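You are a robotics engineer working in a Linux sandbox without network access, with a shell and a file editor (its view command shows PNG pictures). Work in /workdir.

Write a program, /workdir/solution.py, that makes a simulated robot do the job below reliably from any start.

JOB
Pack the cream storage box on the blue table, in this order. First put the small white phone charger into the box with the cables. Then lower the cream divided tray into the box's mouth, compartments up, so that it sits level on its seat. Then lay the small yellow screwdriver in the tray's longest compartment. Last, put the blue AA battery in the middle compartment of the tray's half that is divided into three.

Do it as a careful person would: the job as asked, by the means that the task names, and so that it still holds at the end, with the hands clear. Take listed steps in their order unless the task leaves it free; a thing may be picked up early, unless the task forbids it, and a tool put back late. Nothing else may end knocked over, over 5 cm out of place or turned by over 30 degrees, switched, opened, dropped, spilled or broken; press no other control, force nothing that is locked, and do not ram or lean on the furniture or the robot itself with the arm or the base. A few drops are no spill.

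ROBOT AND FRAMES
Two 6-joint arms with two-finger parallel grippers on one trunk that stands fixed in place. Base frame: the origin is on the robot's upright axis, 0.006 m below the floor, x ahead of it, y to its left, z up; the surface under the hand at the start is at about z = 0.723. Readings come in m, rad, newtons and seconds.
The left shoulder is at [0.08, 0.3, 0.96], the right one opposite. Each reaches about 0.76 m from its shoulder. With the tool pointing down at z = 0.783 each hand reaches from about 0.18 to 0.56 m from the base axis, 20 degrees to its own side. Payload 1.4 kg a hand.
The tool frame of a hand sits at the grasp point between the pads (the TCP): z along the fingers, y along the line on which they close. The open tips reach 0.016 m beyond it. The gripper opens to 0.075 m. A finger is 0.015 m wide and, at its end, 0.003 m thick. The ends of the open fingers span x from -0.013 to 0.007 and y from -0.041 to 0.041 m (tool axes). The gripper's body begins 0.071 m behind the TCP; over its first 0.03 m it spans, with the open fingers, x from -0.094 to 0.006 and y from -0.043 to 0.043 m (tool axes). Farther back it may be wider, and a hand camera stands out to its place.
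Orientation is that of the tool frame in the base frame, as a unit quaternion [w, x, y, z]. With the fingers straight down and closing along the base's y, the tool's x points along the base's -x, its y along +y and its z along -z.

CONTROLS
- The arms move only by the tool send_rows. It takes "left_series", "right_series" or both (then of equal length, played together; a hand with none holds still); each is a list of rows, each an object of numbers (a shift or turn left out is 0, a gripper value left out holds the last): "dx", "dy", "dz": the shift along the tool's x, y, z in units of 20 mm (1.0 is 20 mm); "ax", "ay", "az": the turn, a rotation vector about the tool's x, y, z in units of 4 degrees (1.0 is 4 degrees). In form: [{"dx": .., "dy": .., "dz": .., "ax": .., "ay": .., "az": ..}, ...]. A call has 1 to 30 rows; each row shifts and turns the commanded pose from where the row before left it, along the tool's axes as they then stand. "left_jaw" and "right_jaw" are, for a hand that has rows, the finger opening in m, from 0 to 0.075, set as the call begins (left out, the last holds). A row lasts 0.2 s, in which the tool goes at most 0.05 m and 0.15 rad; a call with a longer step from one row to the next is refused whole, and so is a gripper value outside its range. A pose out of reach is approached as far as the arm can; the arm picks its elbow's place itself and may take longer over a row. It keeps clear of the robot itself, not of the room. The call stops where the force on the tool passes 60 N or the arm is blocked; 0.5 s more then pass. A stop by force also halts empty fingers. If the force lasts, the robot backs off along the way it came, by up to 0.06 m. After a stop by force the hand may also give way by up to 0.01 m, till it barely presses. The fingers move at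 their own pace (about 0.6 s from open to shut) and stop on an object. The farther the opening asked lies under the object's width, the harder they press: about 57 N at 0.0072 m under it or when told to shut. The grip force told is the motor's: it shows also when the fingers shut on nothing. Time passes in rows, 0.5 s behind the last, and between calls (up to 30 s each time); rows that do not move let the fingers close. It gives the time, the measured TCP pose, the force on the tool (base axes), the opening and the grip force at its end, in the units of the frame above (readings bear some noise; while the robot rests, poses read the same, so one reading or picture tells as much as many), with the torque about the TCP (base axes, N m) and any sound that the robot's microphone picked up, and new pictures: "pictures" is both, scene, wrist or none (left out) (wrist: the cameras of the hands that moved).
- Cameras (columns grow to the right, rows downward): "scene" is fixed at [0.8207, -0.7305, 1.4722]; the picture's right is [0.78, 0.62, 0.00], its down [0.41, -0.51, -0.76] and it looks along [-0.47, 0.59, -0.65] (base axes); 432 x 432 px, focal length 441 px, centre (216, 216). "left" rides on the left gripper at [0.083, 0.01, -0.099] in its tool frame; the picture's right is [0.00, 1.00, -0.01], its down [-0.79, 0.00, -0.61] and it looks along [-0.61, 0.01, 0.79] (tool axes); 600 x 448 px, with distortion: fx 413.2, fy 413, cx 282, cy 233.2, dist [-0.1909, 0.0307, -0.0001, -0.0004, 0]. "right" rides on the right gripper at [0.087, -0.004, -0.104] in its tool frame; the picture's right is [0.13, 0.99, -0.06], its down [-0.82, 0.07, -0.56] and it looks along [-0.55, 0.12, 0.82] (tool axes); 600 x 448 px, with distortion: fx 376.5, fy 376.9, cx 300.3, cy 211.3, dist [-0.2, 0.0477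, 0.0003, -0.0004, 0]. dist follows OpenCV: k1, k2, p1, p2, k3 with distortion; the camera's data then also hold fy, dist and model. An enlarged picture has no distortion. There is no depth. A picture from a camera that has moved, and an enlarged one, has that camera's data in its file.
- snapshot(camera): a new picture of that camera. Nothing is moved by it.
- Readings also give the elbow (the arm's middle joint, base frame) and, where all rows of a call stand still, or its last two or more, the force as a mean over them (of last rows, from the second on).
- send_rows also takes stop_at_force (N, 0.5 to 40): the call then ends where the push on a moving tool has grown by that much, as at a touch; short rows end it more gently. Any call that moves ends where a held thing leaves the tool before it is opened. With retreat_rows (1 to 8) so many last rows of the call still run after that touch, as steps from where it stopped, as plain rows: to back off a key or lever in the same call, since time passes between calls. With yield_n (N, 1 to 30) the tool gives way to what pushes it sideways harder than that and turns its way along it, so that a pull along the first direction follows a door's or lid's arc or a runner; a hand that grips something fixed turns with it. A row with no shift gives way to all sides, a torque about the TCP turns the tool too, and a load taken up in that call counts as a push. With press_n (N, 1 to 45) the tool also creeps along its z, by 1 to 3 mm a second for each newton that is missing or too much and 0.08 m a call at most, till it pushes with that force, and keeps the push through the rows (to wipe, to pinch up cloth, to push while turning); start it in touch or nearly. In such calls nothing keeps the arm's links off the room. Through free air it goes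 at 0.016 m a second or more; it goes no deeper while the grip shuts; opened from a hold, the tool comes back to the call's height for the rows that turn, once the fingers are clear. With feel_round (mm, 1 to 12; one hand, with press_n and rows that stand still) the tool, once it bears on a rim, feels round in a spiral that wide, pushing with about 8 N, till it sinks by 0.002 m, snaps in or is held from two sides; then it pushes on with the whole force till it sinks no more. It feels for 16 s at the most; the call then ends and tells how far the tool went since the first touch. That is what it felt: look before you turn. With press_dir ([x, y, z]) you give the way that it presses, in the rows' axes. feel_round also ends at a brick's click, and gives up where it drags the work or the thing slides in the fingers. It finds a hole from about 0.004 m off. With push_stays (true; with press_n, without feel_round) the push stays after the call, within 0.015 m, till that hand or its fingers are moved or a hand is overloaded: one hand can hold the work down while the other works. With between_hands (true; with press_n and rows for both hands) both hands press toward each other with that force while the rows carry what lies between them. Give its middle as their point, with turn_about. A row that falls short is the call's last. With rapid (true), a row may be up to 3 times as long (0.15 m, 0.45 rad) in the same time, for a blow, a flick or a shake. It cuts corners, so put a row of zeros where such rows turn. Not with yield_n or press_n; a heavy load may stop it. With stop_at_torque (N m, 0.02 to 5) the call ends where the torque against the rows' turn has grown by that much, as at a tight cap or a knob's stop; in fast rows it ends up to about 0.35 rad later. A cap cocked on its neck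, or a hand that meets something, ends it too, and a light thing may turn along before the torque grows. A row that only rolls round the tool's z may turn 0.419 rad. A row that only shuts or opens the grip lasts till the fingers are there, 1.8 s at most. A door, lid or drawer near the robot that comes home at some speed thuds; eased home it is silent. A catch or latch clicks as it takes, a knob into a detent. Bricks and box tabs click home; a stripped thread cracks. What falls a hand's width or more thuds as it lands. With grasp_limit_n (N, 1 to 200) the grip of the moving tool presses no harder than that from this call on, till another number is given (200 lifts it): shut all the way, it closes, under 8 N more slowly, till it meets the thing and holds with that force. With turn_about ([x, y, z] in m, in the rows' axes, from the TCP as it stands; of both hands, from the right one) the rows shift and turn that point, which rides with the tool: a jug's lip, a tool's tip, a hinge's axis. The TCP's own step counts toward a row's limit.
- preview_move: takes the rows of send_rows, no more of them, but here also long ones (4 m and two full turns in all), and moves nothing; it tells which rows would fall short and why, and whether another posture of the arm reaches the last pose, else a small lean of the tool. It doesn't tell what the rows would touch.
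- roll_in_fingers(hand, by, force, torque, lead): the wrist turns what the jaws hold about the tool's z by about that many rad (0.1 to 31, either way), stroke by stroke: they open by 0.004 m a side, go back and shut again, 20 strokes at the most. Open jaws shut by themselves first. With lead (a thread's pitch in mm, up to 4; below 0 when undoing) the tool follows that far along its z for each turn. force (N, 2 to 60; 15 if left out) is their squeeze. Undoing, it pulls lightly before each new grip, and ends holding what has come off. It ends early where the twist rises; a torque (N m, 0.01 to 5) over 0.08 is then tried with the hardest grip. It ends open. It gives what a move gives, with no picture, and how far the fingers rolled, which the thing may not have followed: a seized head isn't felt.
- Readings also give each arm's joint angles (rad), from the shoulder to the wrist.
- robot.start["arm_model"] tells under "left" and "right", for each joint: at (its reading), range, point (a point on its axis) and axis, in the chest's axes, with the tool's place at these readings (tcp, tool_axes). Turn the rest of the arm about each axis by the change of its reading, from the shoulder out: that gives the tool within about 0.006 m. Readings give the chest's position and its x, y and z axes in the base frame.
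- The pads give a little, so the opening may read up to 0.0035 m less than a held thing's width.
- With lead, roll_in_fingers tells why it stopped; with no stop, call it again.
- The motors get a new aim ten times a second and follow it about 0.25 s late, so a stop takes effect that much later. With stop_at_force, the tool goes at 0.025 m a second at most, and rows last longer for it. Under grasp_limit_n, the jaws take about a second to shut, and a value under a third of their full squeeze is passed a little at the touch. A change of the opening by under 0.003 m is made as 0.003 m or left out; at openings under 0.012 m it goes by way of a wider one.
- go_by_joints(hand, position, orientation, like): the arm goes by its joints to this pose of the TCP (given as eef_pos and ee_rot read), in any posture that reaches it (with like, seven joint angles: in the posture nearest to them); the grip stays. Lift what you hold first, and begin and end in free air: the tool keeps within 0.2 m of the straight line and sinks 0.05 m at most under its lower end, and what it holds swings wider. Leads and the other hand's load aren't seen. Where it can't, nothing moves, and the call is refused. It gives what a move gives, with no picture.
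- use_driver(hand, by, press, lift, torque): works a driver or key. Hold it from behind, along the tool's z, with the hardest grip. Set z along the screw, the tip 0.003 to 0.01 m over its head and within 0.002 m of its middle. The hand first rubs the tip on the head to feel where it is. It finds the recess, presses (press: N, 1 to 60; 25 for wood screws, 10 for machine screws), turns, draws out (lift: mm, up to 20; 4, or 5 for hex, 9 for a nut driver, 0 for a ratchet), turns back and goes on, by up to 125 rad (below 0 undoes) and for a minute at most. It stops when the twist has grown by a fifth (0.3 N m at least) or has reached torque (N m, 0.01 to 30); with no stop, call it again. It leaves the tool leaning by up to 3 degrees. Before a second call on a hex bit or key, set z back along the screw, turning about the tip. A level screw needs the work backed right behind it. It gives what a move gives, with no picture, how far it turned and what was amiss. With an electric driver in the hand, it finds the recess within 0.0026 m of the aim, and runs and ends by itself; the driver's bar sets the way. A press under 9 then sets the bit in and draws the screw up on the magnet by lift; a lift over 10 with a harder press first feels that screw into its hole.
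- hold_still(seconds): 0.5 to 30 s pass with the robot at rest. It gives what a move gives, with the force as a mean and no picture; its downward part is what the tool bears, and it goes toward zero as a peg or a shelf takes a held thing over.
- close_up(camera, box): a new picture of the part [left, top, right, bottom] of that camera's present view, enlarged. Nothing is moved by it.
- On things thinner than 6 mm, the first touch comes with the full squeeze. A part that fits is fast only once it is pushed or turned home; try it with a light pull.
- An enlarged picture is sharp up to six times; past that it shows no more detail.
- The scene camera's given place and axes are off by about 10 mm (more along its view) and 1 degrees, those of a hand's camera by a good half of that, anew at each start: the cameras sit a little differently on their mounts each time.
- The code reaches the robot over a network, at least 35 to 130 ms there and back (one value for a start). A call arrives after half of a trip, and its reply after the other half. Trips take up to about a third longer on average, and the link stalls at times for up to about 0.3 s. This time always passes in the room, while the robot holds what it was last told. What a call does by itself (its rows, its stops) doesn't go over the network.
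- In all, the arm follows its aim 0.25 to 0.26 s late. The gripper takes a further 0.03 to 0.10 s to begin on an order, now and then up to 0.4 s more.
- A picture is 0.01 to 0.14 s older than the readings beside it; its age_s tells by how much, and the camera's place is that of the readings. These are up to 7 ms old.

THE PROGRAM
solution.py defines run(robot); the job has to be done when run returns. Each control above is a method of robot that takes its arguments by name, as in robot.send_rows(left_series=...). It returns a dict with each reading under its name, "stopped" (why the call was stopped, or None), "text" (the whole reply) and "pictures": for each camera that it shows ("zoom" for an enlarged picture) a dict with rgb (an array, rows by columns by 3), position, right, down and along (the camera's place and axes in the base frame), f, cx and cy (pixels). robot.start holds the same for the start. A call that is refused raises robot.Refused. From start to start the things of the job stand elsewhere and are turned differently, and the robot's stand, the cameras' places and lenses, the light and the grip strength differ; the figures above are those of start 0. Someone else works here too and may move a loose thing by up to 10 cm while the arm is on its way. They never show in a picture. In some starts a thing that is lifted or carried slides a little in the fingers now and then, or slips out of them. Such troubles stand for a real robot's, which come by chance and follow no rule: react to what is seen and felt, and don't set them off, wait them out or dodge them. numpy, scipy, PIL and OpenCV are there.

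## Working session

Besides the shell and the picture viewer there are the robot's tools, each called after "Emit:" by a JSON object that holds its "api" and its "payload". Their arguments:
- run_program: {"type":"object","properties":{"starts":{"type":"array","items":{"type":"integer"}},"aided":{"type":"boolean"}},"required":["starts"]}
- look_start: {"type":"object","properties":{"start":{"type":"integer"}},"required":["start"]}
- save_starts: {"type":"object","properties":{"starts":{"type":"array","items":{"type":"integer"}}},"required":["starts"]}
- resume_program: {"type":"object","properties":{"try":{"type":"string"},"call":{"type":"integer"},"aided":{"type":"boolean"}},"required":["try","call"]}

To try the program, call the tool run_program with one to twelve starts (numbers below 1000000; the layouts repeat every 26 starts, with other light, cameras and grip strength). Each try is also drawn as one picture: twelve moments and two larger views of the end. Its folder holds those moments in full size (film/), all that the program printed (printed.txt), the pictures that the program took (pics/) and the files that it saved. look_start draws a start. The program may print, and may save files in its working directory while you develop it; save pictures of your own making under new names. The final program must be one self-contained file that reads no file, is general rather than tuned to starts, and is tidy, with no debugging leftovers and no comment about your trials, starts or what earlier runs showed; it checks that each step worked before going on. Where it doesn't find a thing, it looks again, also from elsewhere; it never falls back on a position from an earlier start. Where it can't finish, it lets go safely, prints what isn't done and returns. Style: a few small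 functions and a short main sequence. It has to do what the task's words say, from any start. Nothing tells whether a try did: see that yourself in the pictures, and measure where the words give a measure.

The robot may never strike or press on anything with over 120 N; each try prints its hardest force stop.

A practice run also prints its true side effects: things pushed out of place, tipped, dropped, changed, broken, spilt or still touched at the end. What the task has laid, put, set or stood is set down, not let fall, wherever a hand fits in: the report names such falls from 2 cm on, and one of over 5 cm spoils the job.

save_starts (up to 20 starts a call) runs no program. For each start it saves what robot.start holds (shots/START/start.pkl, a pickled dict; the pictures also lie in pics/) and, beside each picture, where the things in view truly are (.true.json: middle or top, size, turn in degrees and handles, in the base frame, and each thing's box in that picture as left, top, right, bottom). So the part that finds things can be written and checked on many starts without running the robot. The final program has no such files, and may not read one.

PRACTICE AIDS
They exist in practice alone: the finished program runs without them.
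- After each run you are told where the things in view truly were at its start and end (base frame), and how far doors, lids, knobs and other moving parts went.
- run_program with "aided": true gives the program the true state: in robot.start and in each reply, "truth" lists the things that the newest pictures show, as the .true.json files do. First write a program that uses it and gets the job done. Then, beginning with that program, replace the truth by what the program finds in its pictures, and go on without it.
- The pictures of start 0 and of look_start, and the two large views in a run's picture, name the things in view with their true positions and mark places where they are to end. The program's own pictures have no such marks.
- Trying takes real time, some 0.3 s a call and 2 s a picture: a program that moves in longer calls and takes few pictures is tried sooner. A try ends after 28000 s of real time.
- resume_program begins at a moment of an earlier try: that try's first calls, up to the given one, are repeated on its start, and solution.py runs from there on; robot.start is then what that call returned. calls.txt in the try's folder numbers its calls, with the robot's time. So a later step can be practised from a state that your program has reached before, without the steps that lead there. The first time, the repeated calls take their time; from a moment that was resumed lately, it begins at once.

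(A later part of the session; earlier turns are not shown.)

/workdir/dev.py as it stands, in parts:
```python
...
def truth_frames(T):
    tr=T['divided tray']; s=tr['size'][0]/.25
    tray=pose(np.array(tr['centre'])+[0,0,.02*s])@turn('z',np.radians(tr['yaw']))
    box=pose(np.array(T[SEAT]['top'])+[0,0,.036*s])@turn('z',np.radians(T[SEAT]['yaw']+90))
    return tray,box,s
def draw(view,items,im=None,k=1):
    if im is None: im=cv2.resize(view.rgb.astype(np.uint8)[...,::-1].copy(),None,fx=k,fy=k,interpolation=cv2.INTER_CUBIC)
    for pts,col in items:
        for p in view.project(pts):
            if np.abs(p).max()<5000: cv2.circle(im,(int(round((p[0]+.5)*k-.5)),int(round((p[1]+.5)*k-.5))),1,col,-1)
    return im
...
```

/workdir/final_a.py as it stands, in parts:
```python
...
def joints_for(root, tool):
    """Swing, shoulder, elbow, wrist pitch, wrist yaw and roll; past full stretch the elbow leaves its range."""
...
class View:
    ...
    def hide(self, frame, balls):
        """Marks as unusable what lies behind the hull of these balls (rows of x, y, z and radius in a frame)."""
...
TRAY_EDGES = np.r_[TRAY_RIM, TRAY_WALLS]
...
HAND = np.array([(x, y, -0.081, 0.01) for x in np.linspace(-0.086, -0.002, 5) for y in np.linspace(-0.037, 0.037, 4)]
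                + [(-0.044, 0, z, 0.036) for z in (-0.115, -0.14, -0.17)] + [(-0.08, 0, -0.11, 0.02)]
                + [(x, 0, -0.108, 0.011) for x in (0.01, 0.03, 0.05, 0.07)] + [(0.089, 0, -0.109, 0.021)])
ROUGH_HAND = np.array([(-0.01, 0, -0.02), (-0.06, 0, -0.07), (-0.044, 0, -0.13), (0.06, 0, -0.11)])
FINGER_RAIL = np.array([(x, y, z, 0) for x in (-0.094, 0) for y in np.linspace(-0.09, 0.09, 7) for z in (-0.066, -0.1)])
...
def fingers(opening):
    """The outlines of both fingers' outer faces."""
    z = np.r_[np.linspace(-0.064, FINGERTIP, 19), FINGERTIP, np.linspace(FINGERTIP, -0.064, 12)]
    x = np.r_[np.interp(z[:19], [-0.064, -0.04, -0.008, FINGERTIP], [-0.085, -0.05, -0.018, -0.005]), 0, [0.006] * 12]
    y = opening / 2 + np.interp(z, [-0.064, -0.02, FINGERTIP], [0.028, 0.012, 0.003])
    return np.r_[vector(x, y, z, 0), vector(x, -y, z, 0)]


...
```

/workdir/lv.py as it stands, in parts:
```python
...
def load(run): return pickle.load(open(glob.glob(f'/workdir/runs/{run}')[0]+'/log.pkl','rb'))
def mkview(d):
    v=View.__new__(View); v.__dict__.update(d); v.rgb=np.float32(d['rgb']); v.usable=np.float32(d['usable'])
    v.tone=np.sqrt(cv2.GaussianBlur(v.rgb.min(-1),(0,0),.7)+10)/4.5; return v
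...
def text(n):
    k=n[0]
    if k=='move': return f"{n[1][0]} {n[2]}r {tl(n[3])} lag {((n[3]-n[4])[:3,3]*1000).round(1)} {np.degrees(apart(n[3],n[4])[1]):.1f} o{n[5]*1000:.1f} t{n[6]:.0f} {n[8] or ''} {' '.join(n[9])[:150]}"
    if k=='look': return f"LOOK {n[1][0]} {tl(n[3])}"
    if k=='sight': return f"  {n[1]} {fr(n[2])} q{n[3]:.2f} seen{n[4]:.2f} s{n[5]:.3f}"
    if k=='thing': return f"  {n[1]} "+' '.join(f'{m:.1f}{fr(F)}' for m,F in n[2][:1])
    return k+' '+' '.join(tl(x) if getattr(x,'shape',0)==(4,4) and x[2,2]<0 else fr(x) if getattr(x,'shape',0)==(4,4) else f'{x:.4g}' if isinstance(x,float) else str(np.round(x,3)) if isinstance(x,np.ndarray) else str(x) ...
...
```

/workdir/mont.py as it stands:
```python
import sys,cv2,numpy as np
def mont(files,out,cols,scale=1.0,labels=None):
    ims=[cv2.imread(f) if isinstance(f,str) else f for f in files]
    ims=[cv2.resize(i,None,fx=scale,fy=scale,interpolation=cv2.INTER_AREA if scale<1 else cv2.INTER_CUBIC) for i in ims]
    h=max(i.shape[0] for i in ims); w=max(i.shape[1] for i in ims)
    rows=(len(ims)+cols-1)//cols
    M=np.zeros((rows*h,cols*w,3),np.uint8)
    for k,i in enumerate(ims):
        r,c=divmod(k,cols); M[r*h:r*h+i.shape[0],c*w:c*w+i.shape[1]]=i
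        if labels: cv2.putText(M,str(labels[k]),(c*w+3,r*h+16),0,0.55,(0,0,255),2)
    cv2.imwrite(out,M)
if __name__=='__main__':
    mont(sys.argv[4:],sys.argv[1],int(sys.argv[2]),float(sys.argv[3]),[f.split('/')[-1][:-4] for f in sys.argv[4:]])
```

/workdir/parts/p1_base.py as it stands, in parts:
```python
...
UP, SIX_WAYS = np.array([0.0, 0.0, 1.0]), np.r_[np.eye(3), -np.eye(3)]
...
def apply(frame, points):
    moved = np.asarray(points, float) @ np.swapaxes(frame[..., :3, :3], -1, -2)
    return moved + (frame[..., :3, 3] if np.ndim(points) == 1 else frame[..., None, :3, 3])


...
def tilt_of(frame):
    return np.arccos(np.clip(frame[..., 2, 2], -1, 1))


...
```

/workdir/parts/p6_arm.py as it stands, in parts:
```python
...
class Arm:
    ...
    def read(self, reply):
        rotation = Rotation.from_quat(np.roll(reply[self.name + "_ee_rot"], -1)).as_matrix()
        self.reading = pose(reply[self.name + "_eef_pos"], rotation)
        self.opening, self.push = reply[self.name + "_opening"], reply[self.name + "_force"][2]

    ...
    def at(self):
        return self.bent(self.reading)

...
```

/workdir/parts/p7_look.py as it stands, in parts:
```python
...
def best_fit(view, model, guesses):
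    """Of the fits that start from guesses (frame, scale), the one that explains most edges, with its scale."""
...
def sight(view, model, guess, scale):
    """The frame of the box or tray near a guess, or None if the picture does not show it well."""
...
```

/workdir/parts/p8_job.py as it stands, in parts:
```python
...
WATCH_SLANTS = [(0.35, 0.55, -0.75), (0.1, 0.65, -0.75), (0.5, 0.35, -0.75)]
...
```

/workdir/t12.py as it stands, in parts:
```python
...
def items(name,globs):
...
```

```bash
cd /workdir && python - <<'E'
from lv import *
for r in ['028_start237','025_start211','021_start55']:
    N=load(r)
    idx=[i for i,n in enumerate(N) if n[0]=='lined' and abs(n[1]-.018)<1e-3][0]
    print(r)
    for i in range(idx-12,idx+16):
        n=N[i]
        if n[0]=='move' and n[1]=='left': print(i,text(n),np.round(n[7],1), np.round(joints_for(np.array([.06,.3,.96]),n[4]),2))
        if n[0]=='lined': print(i,text(n))
        if n[0]=='look' and n[6]:
            T={x['name']:x for x in (n[6]['things'] if isinstance(n[6],dict) else n[6])}
            print({k:(v.get('centre'),v.get('foot_top_z')) for k,v in T.items() if 'tray' in k or 'charger' in k or 'box' in k})
E
ls runs/028_start237 runs/028_start237/film
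```

```text
028_start237
141 lined 0.058 [3 -3 57 y0 t1.5] 0.004181
142 l 2r [469 -92 914 h-6 t34] lag [-1.6  2.5 -1.4] 0.8 o1.4 t151   [ 2.1 -1.8 -0.4] [-0.84  1.03  0.59  1.06  0.4  -0.64]
146 lined 0.046 [-0 1 50 y1 t0.8] 0.002858
147 l 4r [470 -92 891 h-6 t34] lag [-0.8  2.   5.8] 0.6 o1.4 t154   [ 6.9 -7.7  3.7] [-0.83  0.97  0.83  0.86  0.38 -0.62]
151 lined 0.018 [-4 3 28 y-0 t1.1] 0.00617
152 l 2r [473 -90 890 h-6 t34] lag [-1.3  0.8 15.7] 0.8 o1.4 t157   [-2.2  1.8  2.9] [-0.82  0.99  0.82  0.86  0.39 -0.62]
156 lined 0.018 [-1 -1 26 y-0 t1.0] 0.005045
157 l 2r [477 -93 889 h-5 t35] lag [ 3.9 -3.3 25.4] 2.8 o1.4 t159   [ 1.  -2.8  5.8] [-0.82  1.02  0.82  0.86  0.39 -0.62]
158 l 2r [476 -94 889 h-6 t35] lag [ 8.2 -8.5 23.7] 4.5 o1.4 t160   [-6.   8.6  2.6] [-0.83  1.02  0.79  0.91  0.39 -0.61]
159 l 1r [480 -95 888 h-5 t36] lag [ 6.3 -5.2 24.4] 3.7 o1.4 t161   [-3.9  3.2  4.4] [-0.82  1.02  0.82  0.86  0.39 -0.62]
160 l 4r [481 -94 890 h-5 t36] lag [ 7.3 -4.4 26.4] 0.0 o20.5 t163   [ 0.5 -0.3  0.5] [-0.82  0.93  0.99  0.71  0.39 -0.64]
162 l 7r [481 -94 954 h-5 t36] lag [ 1.  -0.5  4.7] 0.6 o20.5 t165   [ 1.9 -2.6  1.3] [-0.82  1.15  0.23  1.26  0.38 -0.64]
163 l 23r [273 422 1081 h20 t16] lag [2.9 2.5 1.4] 0.6 o74.8 t170   [3.3 1.3 2.2] [ 0.52 -0.11  1.51  1.48 -0.05  0.16]
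025_start211
154 lined 0.046 [-1 1 39 y0 t0.7] 0.004526
155 l 1r [471 -85 909 h-7 t33] lag [ -2.3   1.1 -11.8] 1.7 o1.0 t151   [-4.2  4.3 -3.2] [-0.82  0.96  0.69  1.    0.38 -0.61]
159 lined 0.046 [5 -3 41 y-1 t0.8] 0.005944
160 l 3r [470 -86 892 h-6 t33] lag [-0.2  4.  -6.5] 1.0 o1.0 t154   [-4.9  6.4 -2. ] [-0.83  0.97  0.76  0.94  0.37 -0.63]
164 lined 0.018 [2 0 28 y1 t0.4] 0.005192
165 l 2r [471 -90 888 h-6 t34] lag [ 1.2  1.7 -1.4] 0.7 o1.0 t156   [ 6.5 -6.8  2.5] [-0.83  0.96  0.83  0.88  0.37 -0.63]
169 lined 0.018 [-2 -1 23 y-0 t1.1] 0.003812
170 l 2r [470 -90 888 h-6 t34] lag [ 1.3 -0.4  7.9] 1.0 o1.0 t159   [ 6.1 -6.3  5.3] [-0.83  0.97  0.85  0.86  0.39 -0.62]
171 l 1r [471 -90 888 h-6 t35] lag [ 1.8 -2.2 13.9] 2.0 o1.0 t160   [ 4.3 -5.3  3.8] [-0.83  0.98  0.84  0.87  0.4  -0.62]
172 l 1r [471 -90 886 h-6 t35] lag [ 2.7 -3.9 18.5] 2.4 o1.0 t160   [-4.5  5.6  2.8] [-0.83  1.01  0.81  0.9   0.41 -0.62]
173 l 2r [472 -90 887 h-6 t35] lag [ 2.9 -0.3  7.5] 0.8 o1.0 t162   [ 4.2 -4.5  4.6] [-0.83  0.97  0.85  0.86  0.39 -0.62]
174 l 4r [472 -89 888 h-6 t35] lag [3.2 0.6 7.9] 0.8 o19.8 t164   [ 0.4 -0.8 -0.1] [-0.83  0.97  0.85  0.86  0.39 -0.62]
175 l 6r [473 -89 950 h-6 t35] lag [1.  0.8 2.8] 0.4 o19.8 t165   [-4.5  5.6 -2.3] [-0.83  1.1   0.31  1.25  0.4  -0.62]
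176 l 23r [273 422 1081 h20 t16] lag [3.2 1.5 1. ] 0.6 o74.6 t171   [3.5 0.7 1.9] [ 0.52 -0.11  1.51  1.48 -0.05  0.16]
021_start55
{'phone charger': ([0.487, -0.011, 0.792], [0.775, 0.81]), 'divided tray': ([0.499, -0.042, 0.899], [0.877, 0.922]), "tray seat in the storage box's mouth": (None, None), 'long tray compartment': (None, None), 'middle tray compartment': (None, None), 'storage box': ([0.508, -0.041, 0.782], [0.707, 0.856])}
171 lined 0.046 [4 -1 49 y0 t0.4] 0.004392
172 l 1r [470 -88 915 h-6 t37] lag [-0.5  3.2  0.3] 0.6 o1.2 t180   [-7.7 10.4 -3.5] [-0.84  0.9   0.87  0.85  0.42 -0.62]
{'phone charger': ([0.487, -0.011, 0.792], [0.775, 0.81]), 'divided tray': ([0.5, -0.043, 0.898], [0.876, 0.921]), "tray seat in the storage box's mouth": (None, None), 'long tray compartment': (None, None), 'middle tray compartment': (None, None), 'storage box': ([0.508, -0.041, 0.782], [0.707, 0.856])}
176 lined 0.046 [1 0 51 y1 t0.8] 0.003095
177 l 4r [471 -91 890 h-7 t39] lag [1.5 0.7 8.3] 0.8 o1.2 t183   [-1.   1.4  3. ] [-0.85  0.89  1.02  0.7   0.43 -0.6 ]
{'phone charger': ([0.487, -0.011, 0.792], [0.775, 0.81]), 'divided tray': ([0.502, -0.046, 0.874], [0.853, 0.895]), "tray seat in the storage box's mouth": (None, None), 'long tray compartment': (None, None), 'middle tray compartment': (None, None), 'storage box': ([0.508, -0.041, 0.782], [0.707, 0.856])}
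181 lined 0.018 [-3 -1 26 y0 t0.9] 0.005089
182 l 1r [472 -92 889 h-7 t39] lag [ 3.7 -2.5 16.2] 2.1 o1.2 t186   [-0.4  1.1  3.3] [-0.84  0.89  1.04  0.68  0.43 -0.59]
{'phone charger': ([0.487, -0.011, 0.792], [0.775, 0.81]), 'divided tray': ([0.504, -0.047, 0.873], [0.852, 0.894]), "tray seat in the storage box's mouth": (None, None), 'long tray compartment': (None, None), 'middle tray compartment': (None, None), 'storage box': ([0.508, -0.041, 0.782], [0.707, 0.856])}
186 lined 0.018 [-2 -4 24 y0 t2.0] 0.005655
187 l 2r [472 -92 889 h-7 t39] lag [ 7.2 -4.8 25.4] 4.0 o1.2 t188   [-4.2  5.1  3.4] [-0.84  0.91  1.03  0.71  0.42 -0.59]
188 l 2r [472 -92 889 h-7 t39] lag [10.5 -7.6 24.6] 5.0 o1.2 t189   [-2.2  5.1  2.3] [-0.85  0.93  0.98  0.77  0.42 -0.59]
189 l 1r [472 -92 889 h-7 t39] lag [ 7.5 -4.9 25.4] 3.8 o1.2 t190   [-1.6  3.1  5.8] [-0.84  0.91  1.03  0.71  0.42 -0.59]
190 l 4r [473 -91 890 h-6 t39] lag [ 8.4 -4.7 26.9] 0.2 o20.2 t191   [ 0.4  0.1 -0.4] [-0.85  0.85  1.16  0.58  0.43 -0.61]
192 l 7r [474 -91 956 h-6 t40] lag [0.9 0.2 5.2] 0.4 o20.2 t193   [-6.4  7.1 -2.8] [-0.84  0.89  0.74  0.95  0.43 -0.61]
194 l 19r [469 -5 1052 h74 t27] lag [ 2.1 -1.5 -4.9] 0.7 o75.0 t204   [ 9.5 -4.5  4.9] [-0.44  0.73  0.68  1.44 -0.37 -1.74]
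195 l 1r [469 -5 1052 h74 t27] lag [ 2.1 -1.4 -5.1] 0.7 o75.0 t205   [ 6.1 -2.4  2.6] [-0.44  0.73  0.68  1.44 -0.37 -1.74]
{'phone charger': ([0.487, -0.011, 0.792], [0.775, 0.81]), 'divided tray': ([0.507, -0.042, 0.841], [0.822, 0.86]), "tray seat in the storage box's mouth": (None, None), 'long tray compartment': (None, None), 'middle tray compartment': (None, None), 'storage box': ([0.508, -0.041, 0.782], [0.707, 0.856])}
runs/028_start237:
calls.txt
film
film.png
log.pkl
pics
printed.txt
solution.py

runs/028_start237/film:
00_0s.png
01_40s.png
02_63s.png
03_89s.png
04_115s.png
05_149s.png
06_180s.png
07_224s.png
08_264s.png
09_331s.png
10_391s.png
11_479s.png
```

```bash
cd /workdir && cat parts/p3_view.py && cat t11.py && cat dev.py
```

```text
# ---------------------------------------------------------------- cameras

class View:
    """A picture with its camera; frame takes camera coordinates to the base frame."""

    def __init__(self, picture):
        axes = np.column_stack([picture["right"], picture["down"], picture["along"]])
        self.frame = pose(picture["position"], Rotation.from_matrix(axes).as_matrix())
        self.rgb = np.asarray(picture["rgb"], np.float32)
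        self.focal = np.array([picture["f"], picture.get("fy", picture["f"])])
        self.centre = np.array([picture["cx"], picture["cy"]]) - 0.5
        self.k1, self.k2 = picture.get("dist", (0, 0))[:2]
        self.usable = np.ones(self.rgb.shape[:2], np.float32)
        self.tone = np.sqrt(cv2.GaussianBlur(self.rgb.min(-1), (0, 0), 0.7) + 10) / 4.5

    @property
    def eye(self):
        return self.frame[:3, 3]

    def project(self, points):
        local = apply(inv(self.frame), points)
        flat = local[..., :2] / np.maximum(local[..., 2:], 1e-3)
        r2 = np.minimum((flat ** 2).sum(-1, keepdims=True), 2.0)
        return flat * (1 + self.k1 * r2 + self.k2 * r2 ** 2) * self.focal + self.centre

    def rays(self, pixels):
        flat = bent = (np.asarray(pixels, float) - self.centre) / self.focal
        for _ in range(12):
            r2 = (flat ** 2).sum(-1, keepdims=True)
            flat = bent / (1 + self.k1 * r2 + self.k2 * r2 ** 2)
        return np.concatenate([flat, np.ones_like(flat[..., :1])], -1) @ self.frame[:3, :3].T

    def on_level(self, pixels, height):
        rays = self.rays(pixels)
        return self.eye + rays * (height - self.eye[2]) / rays[..., 2:]

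    def hide(self, frame, balls):
        """Marks as unusable what lies behind the hull of these balls (rows of x, y, z and radius in a frame)."""
        points = apply(frame, np.concatenate([balls[:, :3] + balls[:, 3:] * way for way in SIX_WAYS]))
        ahead = points[apply(inv(self.frame), points)[:, 2] > 0.02]
        if len(ahead) > 2:
            hull = cv2.convexHull(np.int32(self.project(ahead)))
            cv2.polylines(cv2.fillConvexPoly(self.usable, hull, 0), [hull], True, 0, 9)


def sample(image, pixels):
    pixels = np.clip(pixels, -1e4, 1e4).astype(np.float32)
    return cv2.remap(image, pixels if pixels.ndim == 3 else pixels[None], None, cv2.INTER_LINEAR)


def level_grid(frame, half_x, half_y, step):
    """Points of a frame's xy plane; columns run along x, rows along y."""
    x, y = np.meshgrid(np.arange(-half_x, half_x, step), np.arange(-half_y, half_y, step))
    return apply(frame, np.dstack([x, y, np.zeros_like(x)]))


def mount_error(view, tool, opening, brightest):
    """How far, in tool axes, a hand's camera is from its stated place, judged by where it sees the dark fingertips."""
    tips, found = np.array([[0.005, side * (opening / 2 + 0.0018), 0.0155] for side in (-1, 1)]), []
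    for tip, root in zip(view.project(apply(tool, tips)), view.project(apply(tool, tips * [0, 1.1, -1.5]))):
        near = cv2.circle(np.zeros(brightest.shape, np.uint8), np.int32(tip), 45, 1, -1) > 0
        dark = ndimage.binary_opening(brightest < np.percentile(brightest[near], [2, 60]).mean(), np.ones((3, 3)))
        labels = ndimage.label(dark)[0]
        label = labels[dark][norm(np.argwhere(dark)[:, ::-1] - root, axis=1).argmin()]
        pixels = np.r_[np.argwhere((labels == label) & near)[:, ::-1], [root]]
        reach = pixels @ (tip - root) / norm(tip - root)
        found.append(pixels[reach > reach.max() - 5].mean(0))
    fit = least_squares(lambda error: (view.project(apply(tool, tips - error)) - found).ravel(), np.zeros(3))
    return fit.x, norm(fit.fun)
"""replays all logged sightings with the current sight(), with perturbed guesses"""
from lv import *
import dev
from multiprocessing import Pool
def cases(runs):
    for run in runs:
        N=load(run); seated=False; surveyed=False
        for i,n in enumerate(N):
            if n[0]=='look': last=i
            if n[0]=='survey': surveyed=True
            if n[0]=='seated' and (len(n)<4 or n[3]<.006): seated=True
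            if n[0]=='sight' and surveyed:
                M={len(m):k for k,m in dict(B=BOX_EDGES,T=TRAY_EDGES,W=TRAY_WALLS,S=SEATED_EDGES).items()}[n[7]] if len(n)>7 else 'B' if n[1]=='box' else 'S' if seated else 'T'
                yield run,last,N[last][2],M,n[6],n[5],n[3]
MODELS=dict(B=BOX_EDGES,T=TRAY_EDGES,W=TRAY_WALLS,S=SEATED_EDGES)
def work(c):
    run,i,d,M,g,s,q0=c; v=mkview(d); out=[]; rng=np.random.default_rng(i)
    dev.note=lambda k,*a: out.append(a[1:4])
    sight(v,MODELS[M],g,s)
    for k in range(2): sight(v,MODELS[M],out[0][0]@twist(rng.uniform(-1,1,6)*[.025,.025,.02,.12,.12,.08]),s)
    best=max(out,key=lambda f:(f[1]-.45)*f[2])
    dev_=[np.abs(apply(f[0],MODELS[M][:,:3]*s)-apply(best[0],MODELS[M][:,:3]*s)).max()*1000 for f in out]
    return run,i,M,q0,out,dev_,draw(v,[(apply(out[0][0],MODELS[M][:,:3]*s),(0,0,255))])
if __name__=='__main__':
    runs=[r.split('/')[-1] for a in sys.argv[1:] for r in sorted(glob.glob('runs/'+a))]
    R=Pool(2).map(work,list(cases(runs))); ims=[];labels=[]
    for run,i,M,q0,out,d,im in R:
        if max(d)>5 or out[0][1]<.8:
            print(run,i,M,'was %.2f'%q0,' '.join('q%.2f/%.2f d%.0f'%(f[1],f[2],x) for f,x in zip(out,d)),fr(out[0][0])); ims.append(im); labels.append(f'{run} {i}')
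    print(len(R),'cases')
    if ims: mont(ims[:20],'v/a.png',5,.52,labels)
import glob,pickle,json,time,sys
for _f in sorted(glob.glob('/workdir/parts/p*.py')): exec(compile(open(_f).read(),_f,'exec'))
from mont import mont
def note(*a): pass
np.set_printoptions(precision=4,suppress=True,linewidth=170)
SEAT="tray seat in the storage box's mouth"
def truth_frames(T):
    tr=T['divided tray']; s=tr['size'][0]/.25
    tray=pose(np.array(tr['centre'])+[0,0,.02*s])@turn('z',np.radians(tr['yaw']))
    box=pose(np.array(T[SEAT]['top'])+[0,0,.036*s])@turn('z',np.radians(T[SEAT]['yaw']+90))
    return tray,box,s
def draw(view,items,im=None,k=1):
    if im is None: im=cv2.resize(view.rgb.astype(np.uint8)[...,::-1].copy(),None,fx=k,fy=k,interpolation=cv2.INTER_CUBIC)
    for pts,col in items:
        for p in view.project(pts):
            if np.abs(p).max()<5000: cv2.circle(im,(int(round((p[0]+.5)*k-.5)),int(round((p[1]+.5)*k-.5))),1,col,-1)
    return im
def shot(s):
    T={}
    for c in ['scene','left','right']:
        for t in json.load(open(f'/workdir/shots/{s}/pics/000_{c}.true.json'))['things']: T[t['name']]=t
    return pickle.load(open(f'/workdir/shots/{s}/start.pkl','rb')),T
def multi(v,M,F,s,r=.02,n=3):
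    c=[fit_edges(v,M,shifted(F,[x,y,0]),s,(.016,.012,.008,.005,.003,.002,.002)) for x in np.linspace(-r,r,n) for y in np.linspace(-r,r,n)]
    return max(c,key=lambda a:a[1]*a[2]**.3)
```

```bash
cd /workdir && cat > t29.py <<'E'
"""line_up sightings: old mask against split mask; error against truth where there is one"""
from lv import *
import dev
from multiprocessing import Pool
def remask(v,own,opening,other,oo,parts):
    v.usable=np.ones_like(v.usable)
    for outer in np.split(fingers(opening), 2):
        v.hide(own, np.r_[outer, outer * [1, 0, 1, 1] + [0, np.sign(outer[0, 1]) * opening / 2, 0, 0]])
    v.hide(own, FINGER_RAIL)
    for p in parts(oo): v.hide(other,p)
OLD=lambda o:[np.r_[fingers(o),HAND]]
NEW=lambda o:[np.r_[fingers(o),HAND[:-5]],HAND[-5:]]
def work(r):
    N=load(r); at={}; op={}; out=[]; rel=None
    for i,n in enumerate(N):
        if n[0]=='move': at[n[1]]=n[3]; op[n[1]]=n[5]
        if n[0]=='look': L=n; li=i
        if n[0]=='sight':
            S=n
            if n[1]=='box': rel=inv(L[2]['frame'])@L[3]
        if n[0]=='lined' and n[1]<.05:
            seat=S[2]@inv(n[2]); v=mkview(L[2]); own=v.frame@rel; row=f'{r} {li}'; true=None
            if L[6]:
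                T={x['name']:x for x in (L[6]['things'] if isinstance(L[6],dict) else L[6])}
                try:
                    tray,box,s=truth_frames(T); true=(tray-box)[:3,3]-[0,0,.004*s]
                except KeyError: pass
            for parts in (OLD,NEW):
                remask(v,own,op['right'],at['left'],op['left'],parts)
                F,q,seen,_=best_fit(v,TRAY_EDGES,[(S[2],S[5])])
                e=((F-seat)[:3,3]-(0 if true is None else true))*1000
                row+=' | %s q%.2f/%.2f t%.1f'%(e.round(),q,seen,np.degrees(tilt_of(F)))
            out.append(row+(' (error)' if true is not None else ''))
            if '237' in r and li==144: cv2.imwrite('v/a.png',draw(v,[(apply(F,TRAY_EDGES[:,:3]*S[5]),(0,0,255))],k=4)[100:1100,700:2100]*(.6+.4*cv2.resize(v.usable,None,fx=4,fy=4)[100:1100,700:2100,None]))
    return out
if __name__=='__main__':
    runs=[r.split('/')[-1] for a in sys.argv[1:] for r in sorted(glob.glob('runs/'+a))]
    for o in Pool(2).map(work,runs): print('\n'.join(o))
E
python t29.py 028_start237 025_start211 021_start55
```

```text
028_start237 144 | [-1. -0. 50.] q0.92/0.31 t0.8 | [-9. -8. 58.] q0.75/0.44 t1.9
028_start237 149 | [-2. -2. 26.] q0.91/0.29 t1.0 | [-8. -8. 33.] q0.85/0.40 t1.7
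028_start237 154 | [ 1. -1. 26.] q0.91/0.29 t0.9 | [-6. -8. 33.] q0.85/0.40 t1.4
028_start237 322 | [-7.  3. 58.] q0.79/0.62 t1.1 | [-7.  3. 58.] q0.80/0.64 t1.0
028_start237 327 | [-5.  3. 39.] q0.84/0.61 t0.3 | [-5.  3. 39.] q0.84/0.62 t0.3
028_start237 332 | [-7.  4. 42.] q0.82/0.62 t0.2 | [-7.  4. 42.] q0.82/0.64 t0.2
028_start237 337 | [-8.  4. 42.] q0.80/0.62 t0.4 | [-8.  4. 43.] q0.81/0.64 t0.4
028_start237 342 | [ 1. -1. 26.] q0.93/0.59 t0.7 | [ 1. -1. 26.] q0.93/0.60 t0.7
025_start211 142 | [-3. -1. 45.] q0.91/0.26 t1.0 | [-11.  -5.  55.] q0.76/0.41 t3.5
025_start211 147 | [-2. -2. 40.] q0.95/0.26 t0.7 | [-10.  -6.  50.] q0.80/0.41 t3.2
025_start211 152 | [-1. -1. 38.] q0.97/0.26 t0.7 | [-9. -6. 49.] q0.82/0.41 t3.3
025_start211 157 | [ 4.  4. 41.] q0.93/0.27 t0.7 | [-8. -3. 55.] q0.78/0.39 t3.3
025_start211 162 | [-0.  1. 28.] q0.92/0.26 t0.5 | [-9. -3. 38.] q0.86/0.41 t2.8
025_start211 167 | [ 0. -2. 23.] q0.92/0.26 t1.1 | [-6. -5. 32.] q0.83/0.41 t2.2
021_start55 159 | [ 5.  2. -5.] q0.95/0.27 t1.5 | [-0. -2.  2.] q0.79/0.41 t0.4 (error)
021_start55 164 | [ 10.   5. -10.] q0.92/0.28 t1.7 | [-1. -2.  1.] q0.80/0.42 t0.9 (error)
021_start55 169 | [11.  5. -9.] q0.93/0.28 t0.4 | [ 7.  3. -6.] q0.76/0.42 t0.8 (error)
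021_start55 174 | [ 8.  3. -7.] q0.94/0.27 t0.8 | [ 1. -2.  2.] q0.79/0.41 t2.8 (error)
021_start55 179 | [ 6.  2. -7.] q0.98/0.27 t0.9 | [-0. -2.  1.] q0.86/0.40 t1.9 (error)
021_start55 184 | [ 7.  3. -7.] q0.93/0.26 t2.0 | [-1. -1.  2.] q0.85/0.39 t1.6 (error)
021_start55 240 | [ 0. -1.  0.] q0.95/0.72 t0.2 | [ 0. -2.  0.] q0.94/0.79 t0.1 (error)
021_start55 245 | [ 0. -1. -0.] q0.91/0.71 t0.6 | [ 0. -1.  0.] q0.93/0.76 t0.5 (error)[ WARN:0@0.688] global loadsave.cpp:1063 imwrite_ Unsupported depth image for selected encoder is fallbacked to CV_8U.
```

View /workdir/v/a.png

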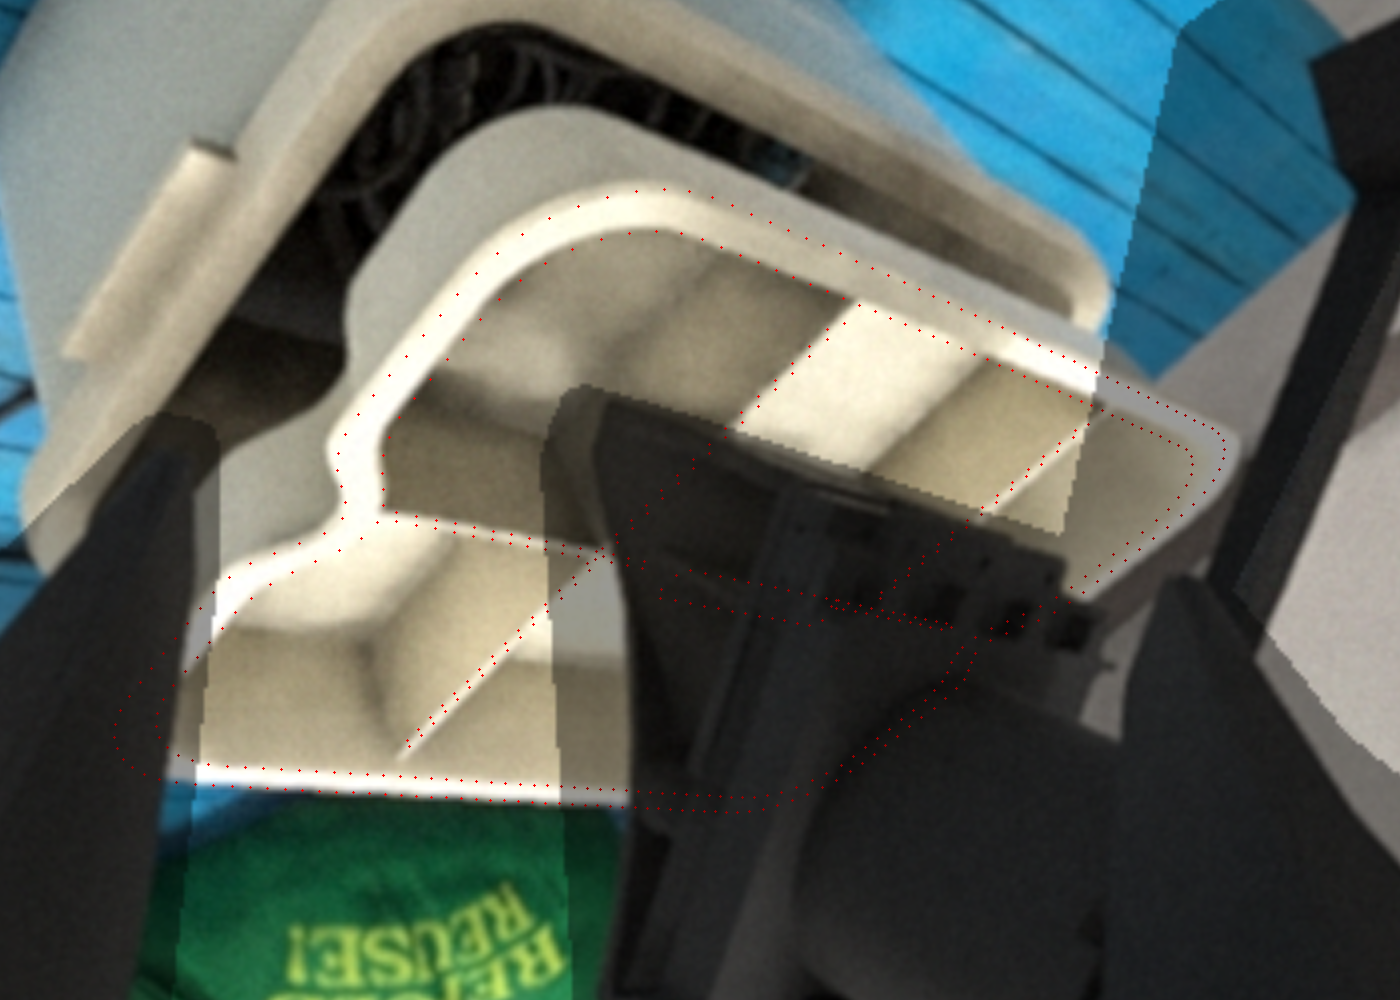

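```bash
cd /workdir && python - <<'E'
s=open('t29.py').read()
s=s.replace("F,q,seen,_=best_fit(v,TRAY_EDGES,[(S[2],S[5])])","""got=[]; dev.note=lambda k,*a: got.append(a[1:4])
                if parts is OLD: F,q,seen=S[2:5]
                else: sight(v,TRAY_EDGES,S[6],S[5]); F,q,seen=got[0]""")
open('t29.py','w').write(s)
E
time python t29.py 028_start237 025_start211 021_start55 2>/dev/null; time python t29.py '021_start5[46-9]' '021_start6*' '022_*' 2>/dev/null | awk '{print}' > v/t29.txt; cat v/t29.txt | head -90
```

```text
028_start237 144 | [-1. -0. 50.] q0.91/0.31 t0.8 | [-10.  -9.  58.] q0.77/0.44 t1.9
028_start237 149 | [-4. -3. 28.] q0.93/0.29 t1.1 | [-8. -8. 33.] q0.86/0.40 t1.7
028_start237 154 | [ 1. -1. 26.] q0.91/0.29 t1.0 | [-6. -8. 33.] q0.85/0.40 t1.4
028_start237 322 | [-7.  3. 58.] q0.79/0.62 t1.1 | [-7.  3. 58.] q0.80/0.64 t1.0
028_start237 327 | [-5.  3. 39.] q0.84/0.61 t0.3 | [-5.  3. 39.] q0.84/0.62 t0.3
028_start237 332 | [-7.  4. 42.] q0.82/0.62 t0.2 | [-7.  4. 42.] q0.82/0.64 t0.2
028_start237 337 | [-8.  4. 42.] q0.80/0.62 t0.4 | [-8.  4. 43.] q0.81/0.64 t0.4
028_start237 342 | [ 1. -1. 26.] q0.93/0.59 t0.7 | [ 1. -1. 26.] q0.93/0.60 t0.7
025_start211 142 | [-3. -1. 45.] q0.91/0.26 t0.9 | [-11.  -5.  55.] q0.75/0.41 t3.5
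025_start211 147 | [-2. -2. 40.] q0.96/0.26 t0.6 | [-10.  -6.  50.] q0.81/0.41 t3.2
025_start211 152 | [-1. -1. 39.] q0.97/0.26 t0.7 | [-9. -6. 49.] q0.81/0.41 t3.3
025_start211 157 | [ 4.  4. 41.] q0.92/0.27 t0.8 | [10.  7. 32.] q0.78/0.40 t3.7
025_start211 162 | [-0.  2. 28.] q0.92/0.26 t0.4 | [-9. -3. 38.] q0.86/0.41 t2.8
025_start211 167 | [ 0. -2. 23.] q0.91/0.26 t1.1 | [-6. -5. 32.] q0.82/0.41 t2.2
021_start55 159 | [ 5.  1. -4.] q0.95/0.27 t1.5 | [-0. -2.  2.] q0.79/0.41 t0.4 (error)
021_start55 164 | [ 10.   5. -10.] q0.92/0.28 t1.7 | [-1. -2.  1.] q0.80/0.42 t0.9 (error)
021_start55 169 | [11.  5. -9.] q0.93/0.28 t0.4 | [ 7.  3. -6.] q0.76/0.42 t0.8 (error)
021_start55 174 | [ 8.  3. -7.] q0.94/0.27 t0.8 | [ 8.  3. -8.] q0.80/0.42 t0.9 (error)
021_start55 179 | [ 7.  2. -7.] q0.98/0.27 t0.9 | [ 0. -2.  1.] q0.86/0.40 t1.8 (error)
021_start55 184 | [ 7.  4. -8.] q0.93/0.26 t2.0 | [-1. -1.  2.] q0.85/0.39 t1.6 (error)
021_start55 240 | [ 0. -1.  0.] q0.96/0.72 t0.2 | [ 0. -2.  0.] q0.94/0.79 t0.1 (error)
021_start55 245 | [ 0. -1. -0.] q0.91/0.71 t0.6 | [ 0. -1.  0.] q0.92/0.76 t0.5 (error)
021_start54 162 | [-0. -1. -0.] q0.85/0.77 t0.5 | [-1. -1.  0.] q0.84/0.83 t0.7 (error)
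021_start54 167 | [-0.  0. -2.] q0.88/0.77 t0.3 | [-0.  0. -1.] q0.87/0.82 t0.4 (error)
021_start56 173 | [-1. -1.  1.] q0.88/0.57 t1.5 | [-1. -1.  1.] q0.88/0.57 t1.5 (error)
021_start56 178 | [-0. -1.  1.] q0.86/0.55 t0.7 | [-0. -1.  1.] q0.86/0.55 t0.7 (error)
021_start56 183 | [-1. -1.  2.] q0.87/0.51 t0.4 | [-1. -1.  2.] q0.87/0.51 t0.4 (error)
021_start57 153 | [ 1. -1. -2.] q0.91/0.72 t0.4 | [ 0. -1. -1.] q0.91/0.79 t0.3 (error)
021_start57 158 | [ 1. -1. -1.] q0.96/0.71 t0.0 | [ 0. -1. -1.] q0.95/0.78 t0.3 (error)
021_start58 158 | [-0. -0.  1.] q0.95/0.75 t0.5 | [-0. -0.  1.] q0.95/0.75 t0.5 (error)
021_start58 163 | [ 0. -1.  0.] q0.97/0.73 t0.6 | [ 0. -1.  0.] q0.97/0.73 t0.6 (error)
021_start59 262 | [ 1. -1.  0.] q0.97/0.71 t1.6 | [ 1. -1. -0.] q0.97/0.74 t1.6 (error)
021_start59 267 | [ 1. -0. -0.] q0.97/0.71 t1.5 | [ 1. -0. -0.] q0.97/0.74 t1.5 (error)
021_start59 272 | [-0. -0.  0.] q0.96/0.71 t1.4 | [ 0. -0. -0.] q0.96/0.73 t1.4 (error)
021_start59 277 | [ 1. -0.  0.] q0.96/0.71 t1.4 | [ 1. -0.  0.] q0.97/0.74 t1.4 (error)
021_start59 282 | [ 0. -1.  0.] q0.96/0.71 t1.6 | [ 0. -1.  0.] q0.96/0.73 t1.6 (error)
021_start59 287 | [ 1. -1.  1.] q0.97/0.70 t1.4 | [ 1. -1.  1.] q0.97/0.72 t1.4 (error)
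021_start59 292 | [ 1. -1.  1.] q0.96/0.70 t1.4 | [ 1. -1.  1.] q0.97/0.72 t1.4 (error)
021_start59 297 | [0. 0. 0.] q0.97/0.70 t1.3 | [0. 0. 0.] q0.97/0.72 t1.3 (error)
021_start60 197 | [ 1. -1. -1.] q0.98/0.61 t3.8 | [ 0. -2. -0.] q0.95/0.69 t4.1 (error)
021_start60 202 | [-1. -1.  1.] q0.97/0.61 t1.2 | [-1. -1.  1.] q0.95/0.69 t1.3 (error)
021_start60 207 | [-0. -0. -1.] q0.98/0.61 t0.5 | [-0. -1. -1.] q0.94/0.69 t0.4 (error)
021_start61 147 | [ 0.  1. -1.] q0.98/0.46 t0.4 | [ 0.  1. -1.] q0.95/0.55 t0.4 (error)
021_start61 152 | [-0.  1. -1.] q0.96/0.43 t0.7 | [-0.  1. -1.] q0.93/0.50 t0.6 (error)
021_start62 166 | [-0. -2. -0.] q0.94/0.41 t0.3 | [-1. -2.  0.] q0.93/0.47 t0.6 (error)
021_start62 171 | [-1. -3.  0.] q0.94/0.42 t0.6 | [-1. -3.  1.] q0.93/0.47 t0.3 (error)
021_start62 176 | [ 0. -2. -1.] q0.96/0.38 t1.0 | [-0. -2.  0.] q0.95/0.45 t0.8 (error)
021_start62 238 | [-1. -2.  0.] q0.82/0.61 t0.2 | [-1. -2.  0.] q0.82/0.63 t0.1 (error)
021_start62 243 | [-1. -2.  1.] q0.81/0.60 t0.2 | [-1. -2.  1.] q0.82/0.62 t0.3 (error)
021_start62 248 | [-0. -1.  0.] q0.82/0.60 t0.1 | [-0. -2.  0.] q0.82/0.62 t0.2 (error)
021_start62 253 | [-0. -2.  0.] q0.81/0.61 t0.1 | [-0. -2.  1.] q0.80/0.62 t0.1 (error)
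021_start62 258 | [-0. -3.  2.] q0.82/0.58 t0.4 | [-0. -3.  2.] q0.82/0.59 t0.4 (error)
021_start63 173 | [1. 1. 1.] q0.96/0.69 t0.7 | [1. 1. 0.] q0.96/0.72 t0.7 (error)
021_start63 178 | [-0.  0.  0.] q0.96/0.69 t0.4 | [-0.  0.  1.] q0.96/0.72 t0.4 (error)
021_start63 183 | [ 1. -0.  0.] q0.97/0.69 t0.2 | [ 1. -0.  0.] q0.97/0.71 t0.2 (error)
021_start64 197 | [ 1. -1.  2.] q0.93/0.72 t0.0 | [ 1. -1.  2.] q0.92/0.76 t0.1 (error)
021_start64 202 | [ 1. -1.  1.] q0.94/0.73 t0.1 | [ 1. -1.  2.] q0.94/0.75 t0.1 (error)
021_start65 171 | [-1. -1.  1.] q0.93/0.62 t0.4 | [-1. -1.  1.] q0.93/0.62 t0.4 (error)
021_start65 176 | [-0. -1.  1.] q0.96/0.57 t0.6 | [-0. -1.  1.] q0.95/0.57 t0.7 (error)
022_start66 191 | [-0. -2.  2.] q0.90/0.49 t0.5 | [-0. -2.  2.] q0.90/0.49 t0.5 (error)
022_start66 196 | [ 0. -1.  1.] q0.96/0.48 t1.0 | [ 0. -1.  1.] q0.96/0.48 t1.0 (error)
022_start67 161 | [-0.  1.  0.] q0.96/0.57 t0.5 | [-1.  0.  1.] q0.93/0.67 t0.3 (error)
022_start67 166 | [-1.  1.  0.] q0.96/0.52 t0.7 | [-1.  1.  1.] q0.93/0.62 t0.8 (error)
022_start67 171 | [-0.  1. -1.] q0.96/0.52 t0.3 | [-0.  1. -0.] q0.93/0.60 t0.3 (error)
022_start68 163 | [-2. -0.  1.] q0.93/0.72 t0.5 | [-2. -0.  1.] q0.93/0.72 t0.5 (error)
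022_start68 168 | [-1. -1.  1.] q0.93/0.71 t0.4 | [-1. -1.  1.] q0.93/0.71 t0.4 (error)
022_start68 173 | [-2. -0.  1.] q0.93/0.71 t1.0 | [-2. -0.  1.] q0.93/0.71 t1.0 (error)
022_start68 178 | [-1. -1.  0.] q0.94/0.70 t0.5 | [-1. -1.  0.] q0.94/0.70 t0.5 (error)
022_start69 144 | [-0. -1. -0.] q0.95/0.69 t0.1 | [-1. -1.  1.] q0.93/0.79 t0.5 (error)
022_start69 149 | [-0.  0. -1.] q0.97/0.69 t0.5 | [-1. -0. -1.] q0.96/0.78 t0.2 (error)
022_start70 186 | [ 1. -0. -0.] q0.95/0.48 t0.9 | [-0. -3.  3.] q0.95/0.52 t2.1 (error)
022_start70 191 | [ 0. -0.  1.] q0.96/0.49 t0.6 | [-0. -2.  4.] q0.96/0.54 t1.5 (error)
022_start70 196 | [ 0.  1. -1.] q0.97/0.48 t0.5 | [-1. -1.  2.] q0.96/0.52 t1.2 (error)
022_start71 182 | [ 0. -0.  0.] q0.89/0.47 t0.2 | [ 0. -0.  0.] q0.89/0.47 t0.2 (error)
022_start71 187 | [-0. -0.  0.] q0.88/0.32 t0.0 | [-0. -0.  0.] q0.89/0.32 t0.0 (error)
022_start72 161 | [-0. -1.  0.] q0.97/0.59 t0.3 | [-0. -1.  1.] q0.94/0.69 t0.5 (error)
022_start72 166 | [-0. -0. -1.] q0.97/0.58 t0.5 | [-0. -0. -1.] q0.95/0.67 t0.5 (error)
022_start73 315 | [-1. -0.  0.] q0.92/0.66 t0.2 | [-1. -0.  0.] q0.92/0.66 t0.2 (error)
022_start73 320 | [-0. -0.  1.] q0.93/0.62 t0.1 | [-0. -0.  1.] q0.93/0.62 t0.1 (error)
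022_start74 198 | [-1. -1.  1.] q0.91/0.58 t0.5 | [-1. -1.  1.] q0.91/0.66 t0.6 (error)
022_start74 203 | [-1. -1.  0.] q0.95/0.56 t0.6 | [-1. -0. -0.] q0.91/0.64 t1.3 (error)
022_start75 180 | [-2. -3.  3.] q0.83/0.59 t0.2 | [-2. -3.  3.] q0.83/0.60 t0.3 (error)
022_start75 185 | [-1. -2.  2.] q0.96/0.53 t0.3 | [-1. -2.  2.] q0.96/0.54 t0.4 (error)
022_start85 170 | [-0. -1. -0.] q0.94/0.77 t0.3 | [-1. -1.  0.] q0.94/0.78 t0.4 (error)
022_start85 175 | [ 0. -0. -0.] q0.95/0.76 t0.2 | [-0. -0. -0.] q0.96/0.78 t0.2 (error)
022_start89 187 | [ 1.  5. -8.] q0.97/0.59 t0.7 | [ 0.  5. -8.] q0.95/0.66 t0.7 (error)
022_start89 192 | [ 0.  5. -8.] q0.96/0.59 t0.5 | [-0.  5. -8.] q0.93/0.65 t0.5 (error)
022_start89 197 | [ 0.  5. -9.] q0.95/0.59 t0.2 | [ 0.  5. -9.] q0.92/0.65 t0.2 (error)
022_start89 202 | [ 1.  5. -8.] q0.98/0.57 t0.1 | [ 1.  5. -8.] q0.97/0.61 t0.1 (error)
022_start89 295 | [-2. -1.  1.] q0.88/0.56 t0.5 | [-2. -1.  1.] q0.85/0.60 t0.5 (error)
022_start89 300 | [-2. -1.  2.] q0.87/0.57 t0.3 | [-2. -1.  2.] q0.84/0.61 t0.3 (error)
022_start89 305 | [-2. -1.  1.] q0.88/0.56 t0.2 | [-2. -1.  1.] q0.86/0.60 t0.3 (error)
022_start89 310 | [-1. -1.  1.] q0.92/0.54 t0.5 | [-1. -1.  1.] q0.93/0.58 t0.5 (error)
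real	0m12.025s
user	0m19.060s
sys	0m0.124s

real	0m30.601s
user	0m56.084s
sys	0m0.666s
```

```bash
cd /workdir && cat > t30.py <<'E'
"""how far the carrying hand is from the watcher's line of sight, against the share of the tray seen"""
from lv import *
rows=[]
for r in [r for a in sys.argv[1:] for r in sorted(glob.glob('runs/'+a))]:
    N=load(r[5:]); at={}
    for i,n in enumerate(N):
        if n[0]=='move': at[n[1]]=n[3]
        if n[0]=='look': L=n
        if n[0]=='sight': S=n
        if n[0]=='lined' and n[1]<.02:
            seat=S[2]@inv(n[2]); tool=seat@inv(S[2])@at['left']; body=apply(tool,ROUGH_HAND[2])-seat[:3,3]
            ray=seat[:3,3]+.026*UP-L[2]['frame'][:3,3]; d=norm(ray); ray/=d
            rows.append((S[4],'%s L%d seen %.2f q%.2f d%.2f ray %s clear %.0f | slants %s body %s'%(r[5:],int(r.split('start')[1])%26,S[4],S[3],d,ray.round(2),norm(np.cross(ray,body))*1000,[int(norm(np.cross(w/norm(w),body))*1000) for w in np.array(WATCH_SLANTS)],(body*1000).round())))
            break
for _,t in sorted(rows): print(t)
E
python t30.py '025*' '026*' '028*'
```

```text
025_start211 L3 seen 0.26 q0.92 d0.41 ray [ 0.57  0.57 -0.59] clear 63 | slants [46, 79, 18] body [-73. -48. 137.]
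028_start237 L3 seen 0.29 q0.93 d0.40 ray [ 0.52  0.67 -0.52] clear 75 | slants [43, 77, 15] body [-73. -51. 134.]
025_start217 L9 seen 0.41 q0.99 d0.41 ray [ 0.41  0.55 -0.72] clear 102 | slants [101, 110, 86] body [-36.  36. 122.]
025_start218 L10 seen 0.41 q0.95 d0.41 ray [ 0.41  0.65 -0.64] clear 75 | slants [56, 79, 35] body [-58. -29. 133.]
028_start244 L10 seen 0.43 q0.96 d0.41 ray [ 0.41  0.7  -0.59] clear 80 | slants [52, 77, 32] body [-59. -32. 131.]
026_start208 L0 seen 0.44 q0.94 d0.40 ray [ 0.39  0.54 -0.74] clear 126 | slants [126, 135, 111] body [-41.  65. 124.]
026_start222 L14 seen 0.44 q0.98 d0.41 ray [ 0.38  0.54 -0.75] clear 59 | slants [56, 43, 68] body [  5. -46. 116.]
026_start228 L20 seen 0.46 q0.98 d0.41 ray [ 0.36  0.57 -0.74] clear 105 | slants [103, 119, 80] body [-62.  27. 132.]
025_start215 L7 seen 0.50 q0.98 d0.41 ray [ 0.44  0.65 -0.62] clear 141 | slants [134, 151, 108] body [-108.   53.  109.]
028_start248 L14 seen 0.50 q0.95 d0.41 ray [ 0.42  0.55 -0.72] clear 63 | slants [53, 27, 76] body [  4. -74. 116.]
026_start221 L13 seen 0.51 q0.97 d0.40 ray [ 0.45  0.54 -0.71] clear 116 | slants [114, 115, 108] body [  9.  51. 116.]
026_start230 L22 seen 0.54 q0.96 d0.40 ray [ 0.36  0.58 -0.73] clear 82 | slants [78, 87, 67] body [-26.  -1. 131.]
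025_start214 L6 seen 0.56 q0.96 d0.41 ray [ 0.38  0.55 -0.74] clear 124 | slants [123, 126, 116] body [  6.  59. 124.]
025_start212 L4 seen 0.58 q0.93 d0.42 ray [ 0.43  0.53 -0.73] clear 84 | slants [79, 75, 80] body [  7. -14. 128.]
025_start209 L1 seen 0.59 q0.98 d0.40 ray [ 0.38  0.56 -0.74] clear 133 | slants [132, 133, 129] body [ 24.  84. 103.]
026_start229 L21 seen 0.61 q0.95 d0.40 ray [ 0.45  0.56 -0.7 ] clear 99 | slants [92, 94, 86] body [ -2.  16. 126.]
025_start216 L8 seen 0.61 q0.95 d0.41 ray [ 0.35  0.6  -0.72] clear 113 | slants [107, 121, 86] body [-56.  33. 133.]
026_start226 L18 seen 0.61 q0.99 d0.40 ray [ 0.39  0.59 -0.71] clear 112 | slants [108, 122, 86] body [-69.  40. 115.]
026_start224 L16 seen 0.61 q0.93 d0.39 ray [ 0.21  0.61 -0.77] clear 105 | slants [104, 107, 96] body [ -4.  31. 129.]
028_start247 L13 seen 0.62 q0.96 d0.39 ray [ 0.44  0.58 -0.69] clear 119 | slants [114, 116, 108] body [  8.  50. 118.]
028_start245 L11 seen 0.62 q0.88 d0.41 ray [ 0.51  0.66 -0.55] clear 111 | slants [102, 119, 77] body [-83.  31. 104.]
026_start223 L15 seen 0.63 q0.97 d0.40 ray [ 0.37  0.56 -0.74] clear 117 | slants [116, 125, 101] body [-43.  57. 117.]
028_start252 L18 seen 0.64 q0.97 d0.39 ray [ 0.4   0.61 -0.69] clear 114 | slants [109, 125, 85] body [-80.  38. 112.]
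025_start219 L11 seen 0.65 q0.98 d0.41 ray [ 0.43  0.63 -0.65] clear 113 | slants [106, 123, 82] body [-86.  35. 105.]
028_start243 L9 seen 0.65 q0.92 d0.41 ray [ 0.21  0.68 -0.71] clear 112 | slants [101, 110, 86] body [-36.  39. 118.]
025_start213 L5 seen 0.67 q0.90 d0.41 ray [ 0.37  0.58 -0.73] clear 135 | slants [132, 140, 118] body [-47.  77. 114.]
026_start225 L17 seen 0.67 q0.97 d0.42 ray [ 0.42  0.59 -0.69] clear 126 | slants [121, 133, 102] body [-56.  53. 128.]
028_start249 L15 seen 0.67 q0.98 d0.42 ray [ 0.43  0.64 -0.64] clear 125 | slants [116, 128, 98] body [-59.  54. 115.]
026_start227 L19 seen 0.68 q0.95 d0.41 ray [ 0.37  0.59 -0.72] clear 136 | slants [134, 135, 131] body [ 23.  82. 109.]
028_start246 L12 seen 0.68 q0.94 d0.41 ray [ 0.45  0.58 -0.68] clear 127 | slants [125, 144, 97] body [-97.  43. 124.]
028_start251 L17 seen 0.69 q0.96 d0.40 ray [ 0.41  0.61 -0.67] clear 128 | slants [121, 133, 101] body [-57.  51. 131.]
026_start220 L12 seen 0.72 q0.93 d0.42 ray [ 0.25  0.65 -0.72] clear 139 | slants [125, 144, 97] body [-94.  44. 126.]
028_start250 L16 seen 0.72 q0.94 d0.40 ray [ 0.43  0.58 -0.69] clear 115 | slants [110, 112, 102] body [ -1.  40. 126.]
028_start253 L19 seen 0.74 q0.97 d0.40 ray [ 0.4   0.64 -0.65] clear 140 | slants [137, 138, 134] body [ 23.  87. 108.]
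025_start210 L2 seen 0.75 q0.93 d0.41 ray [ 0.38  0.56 -0.74] clear 139 | slants [138, 146, 123] body [-51.  81. 118.]
```

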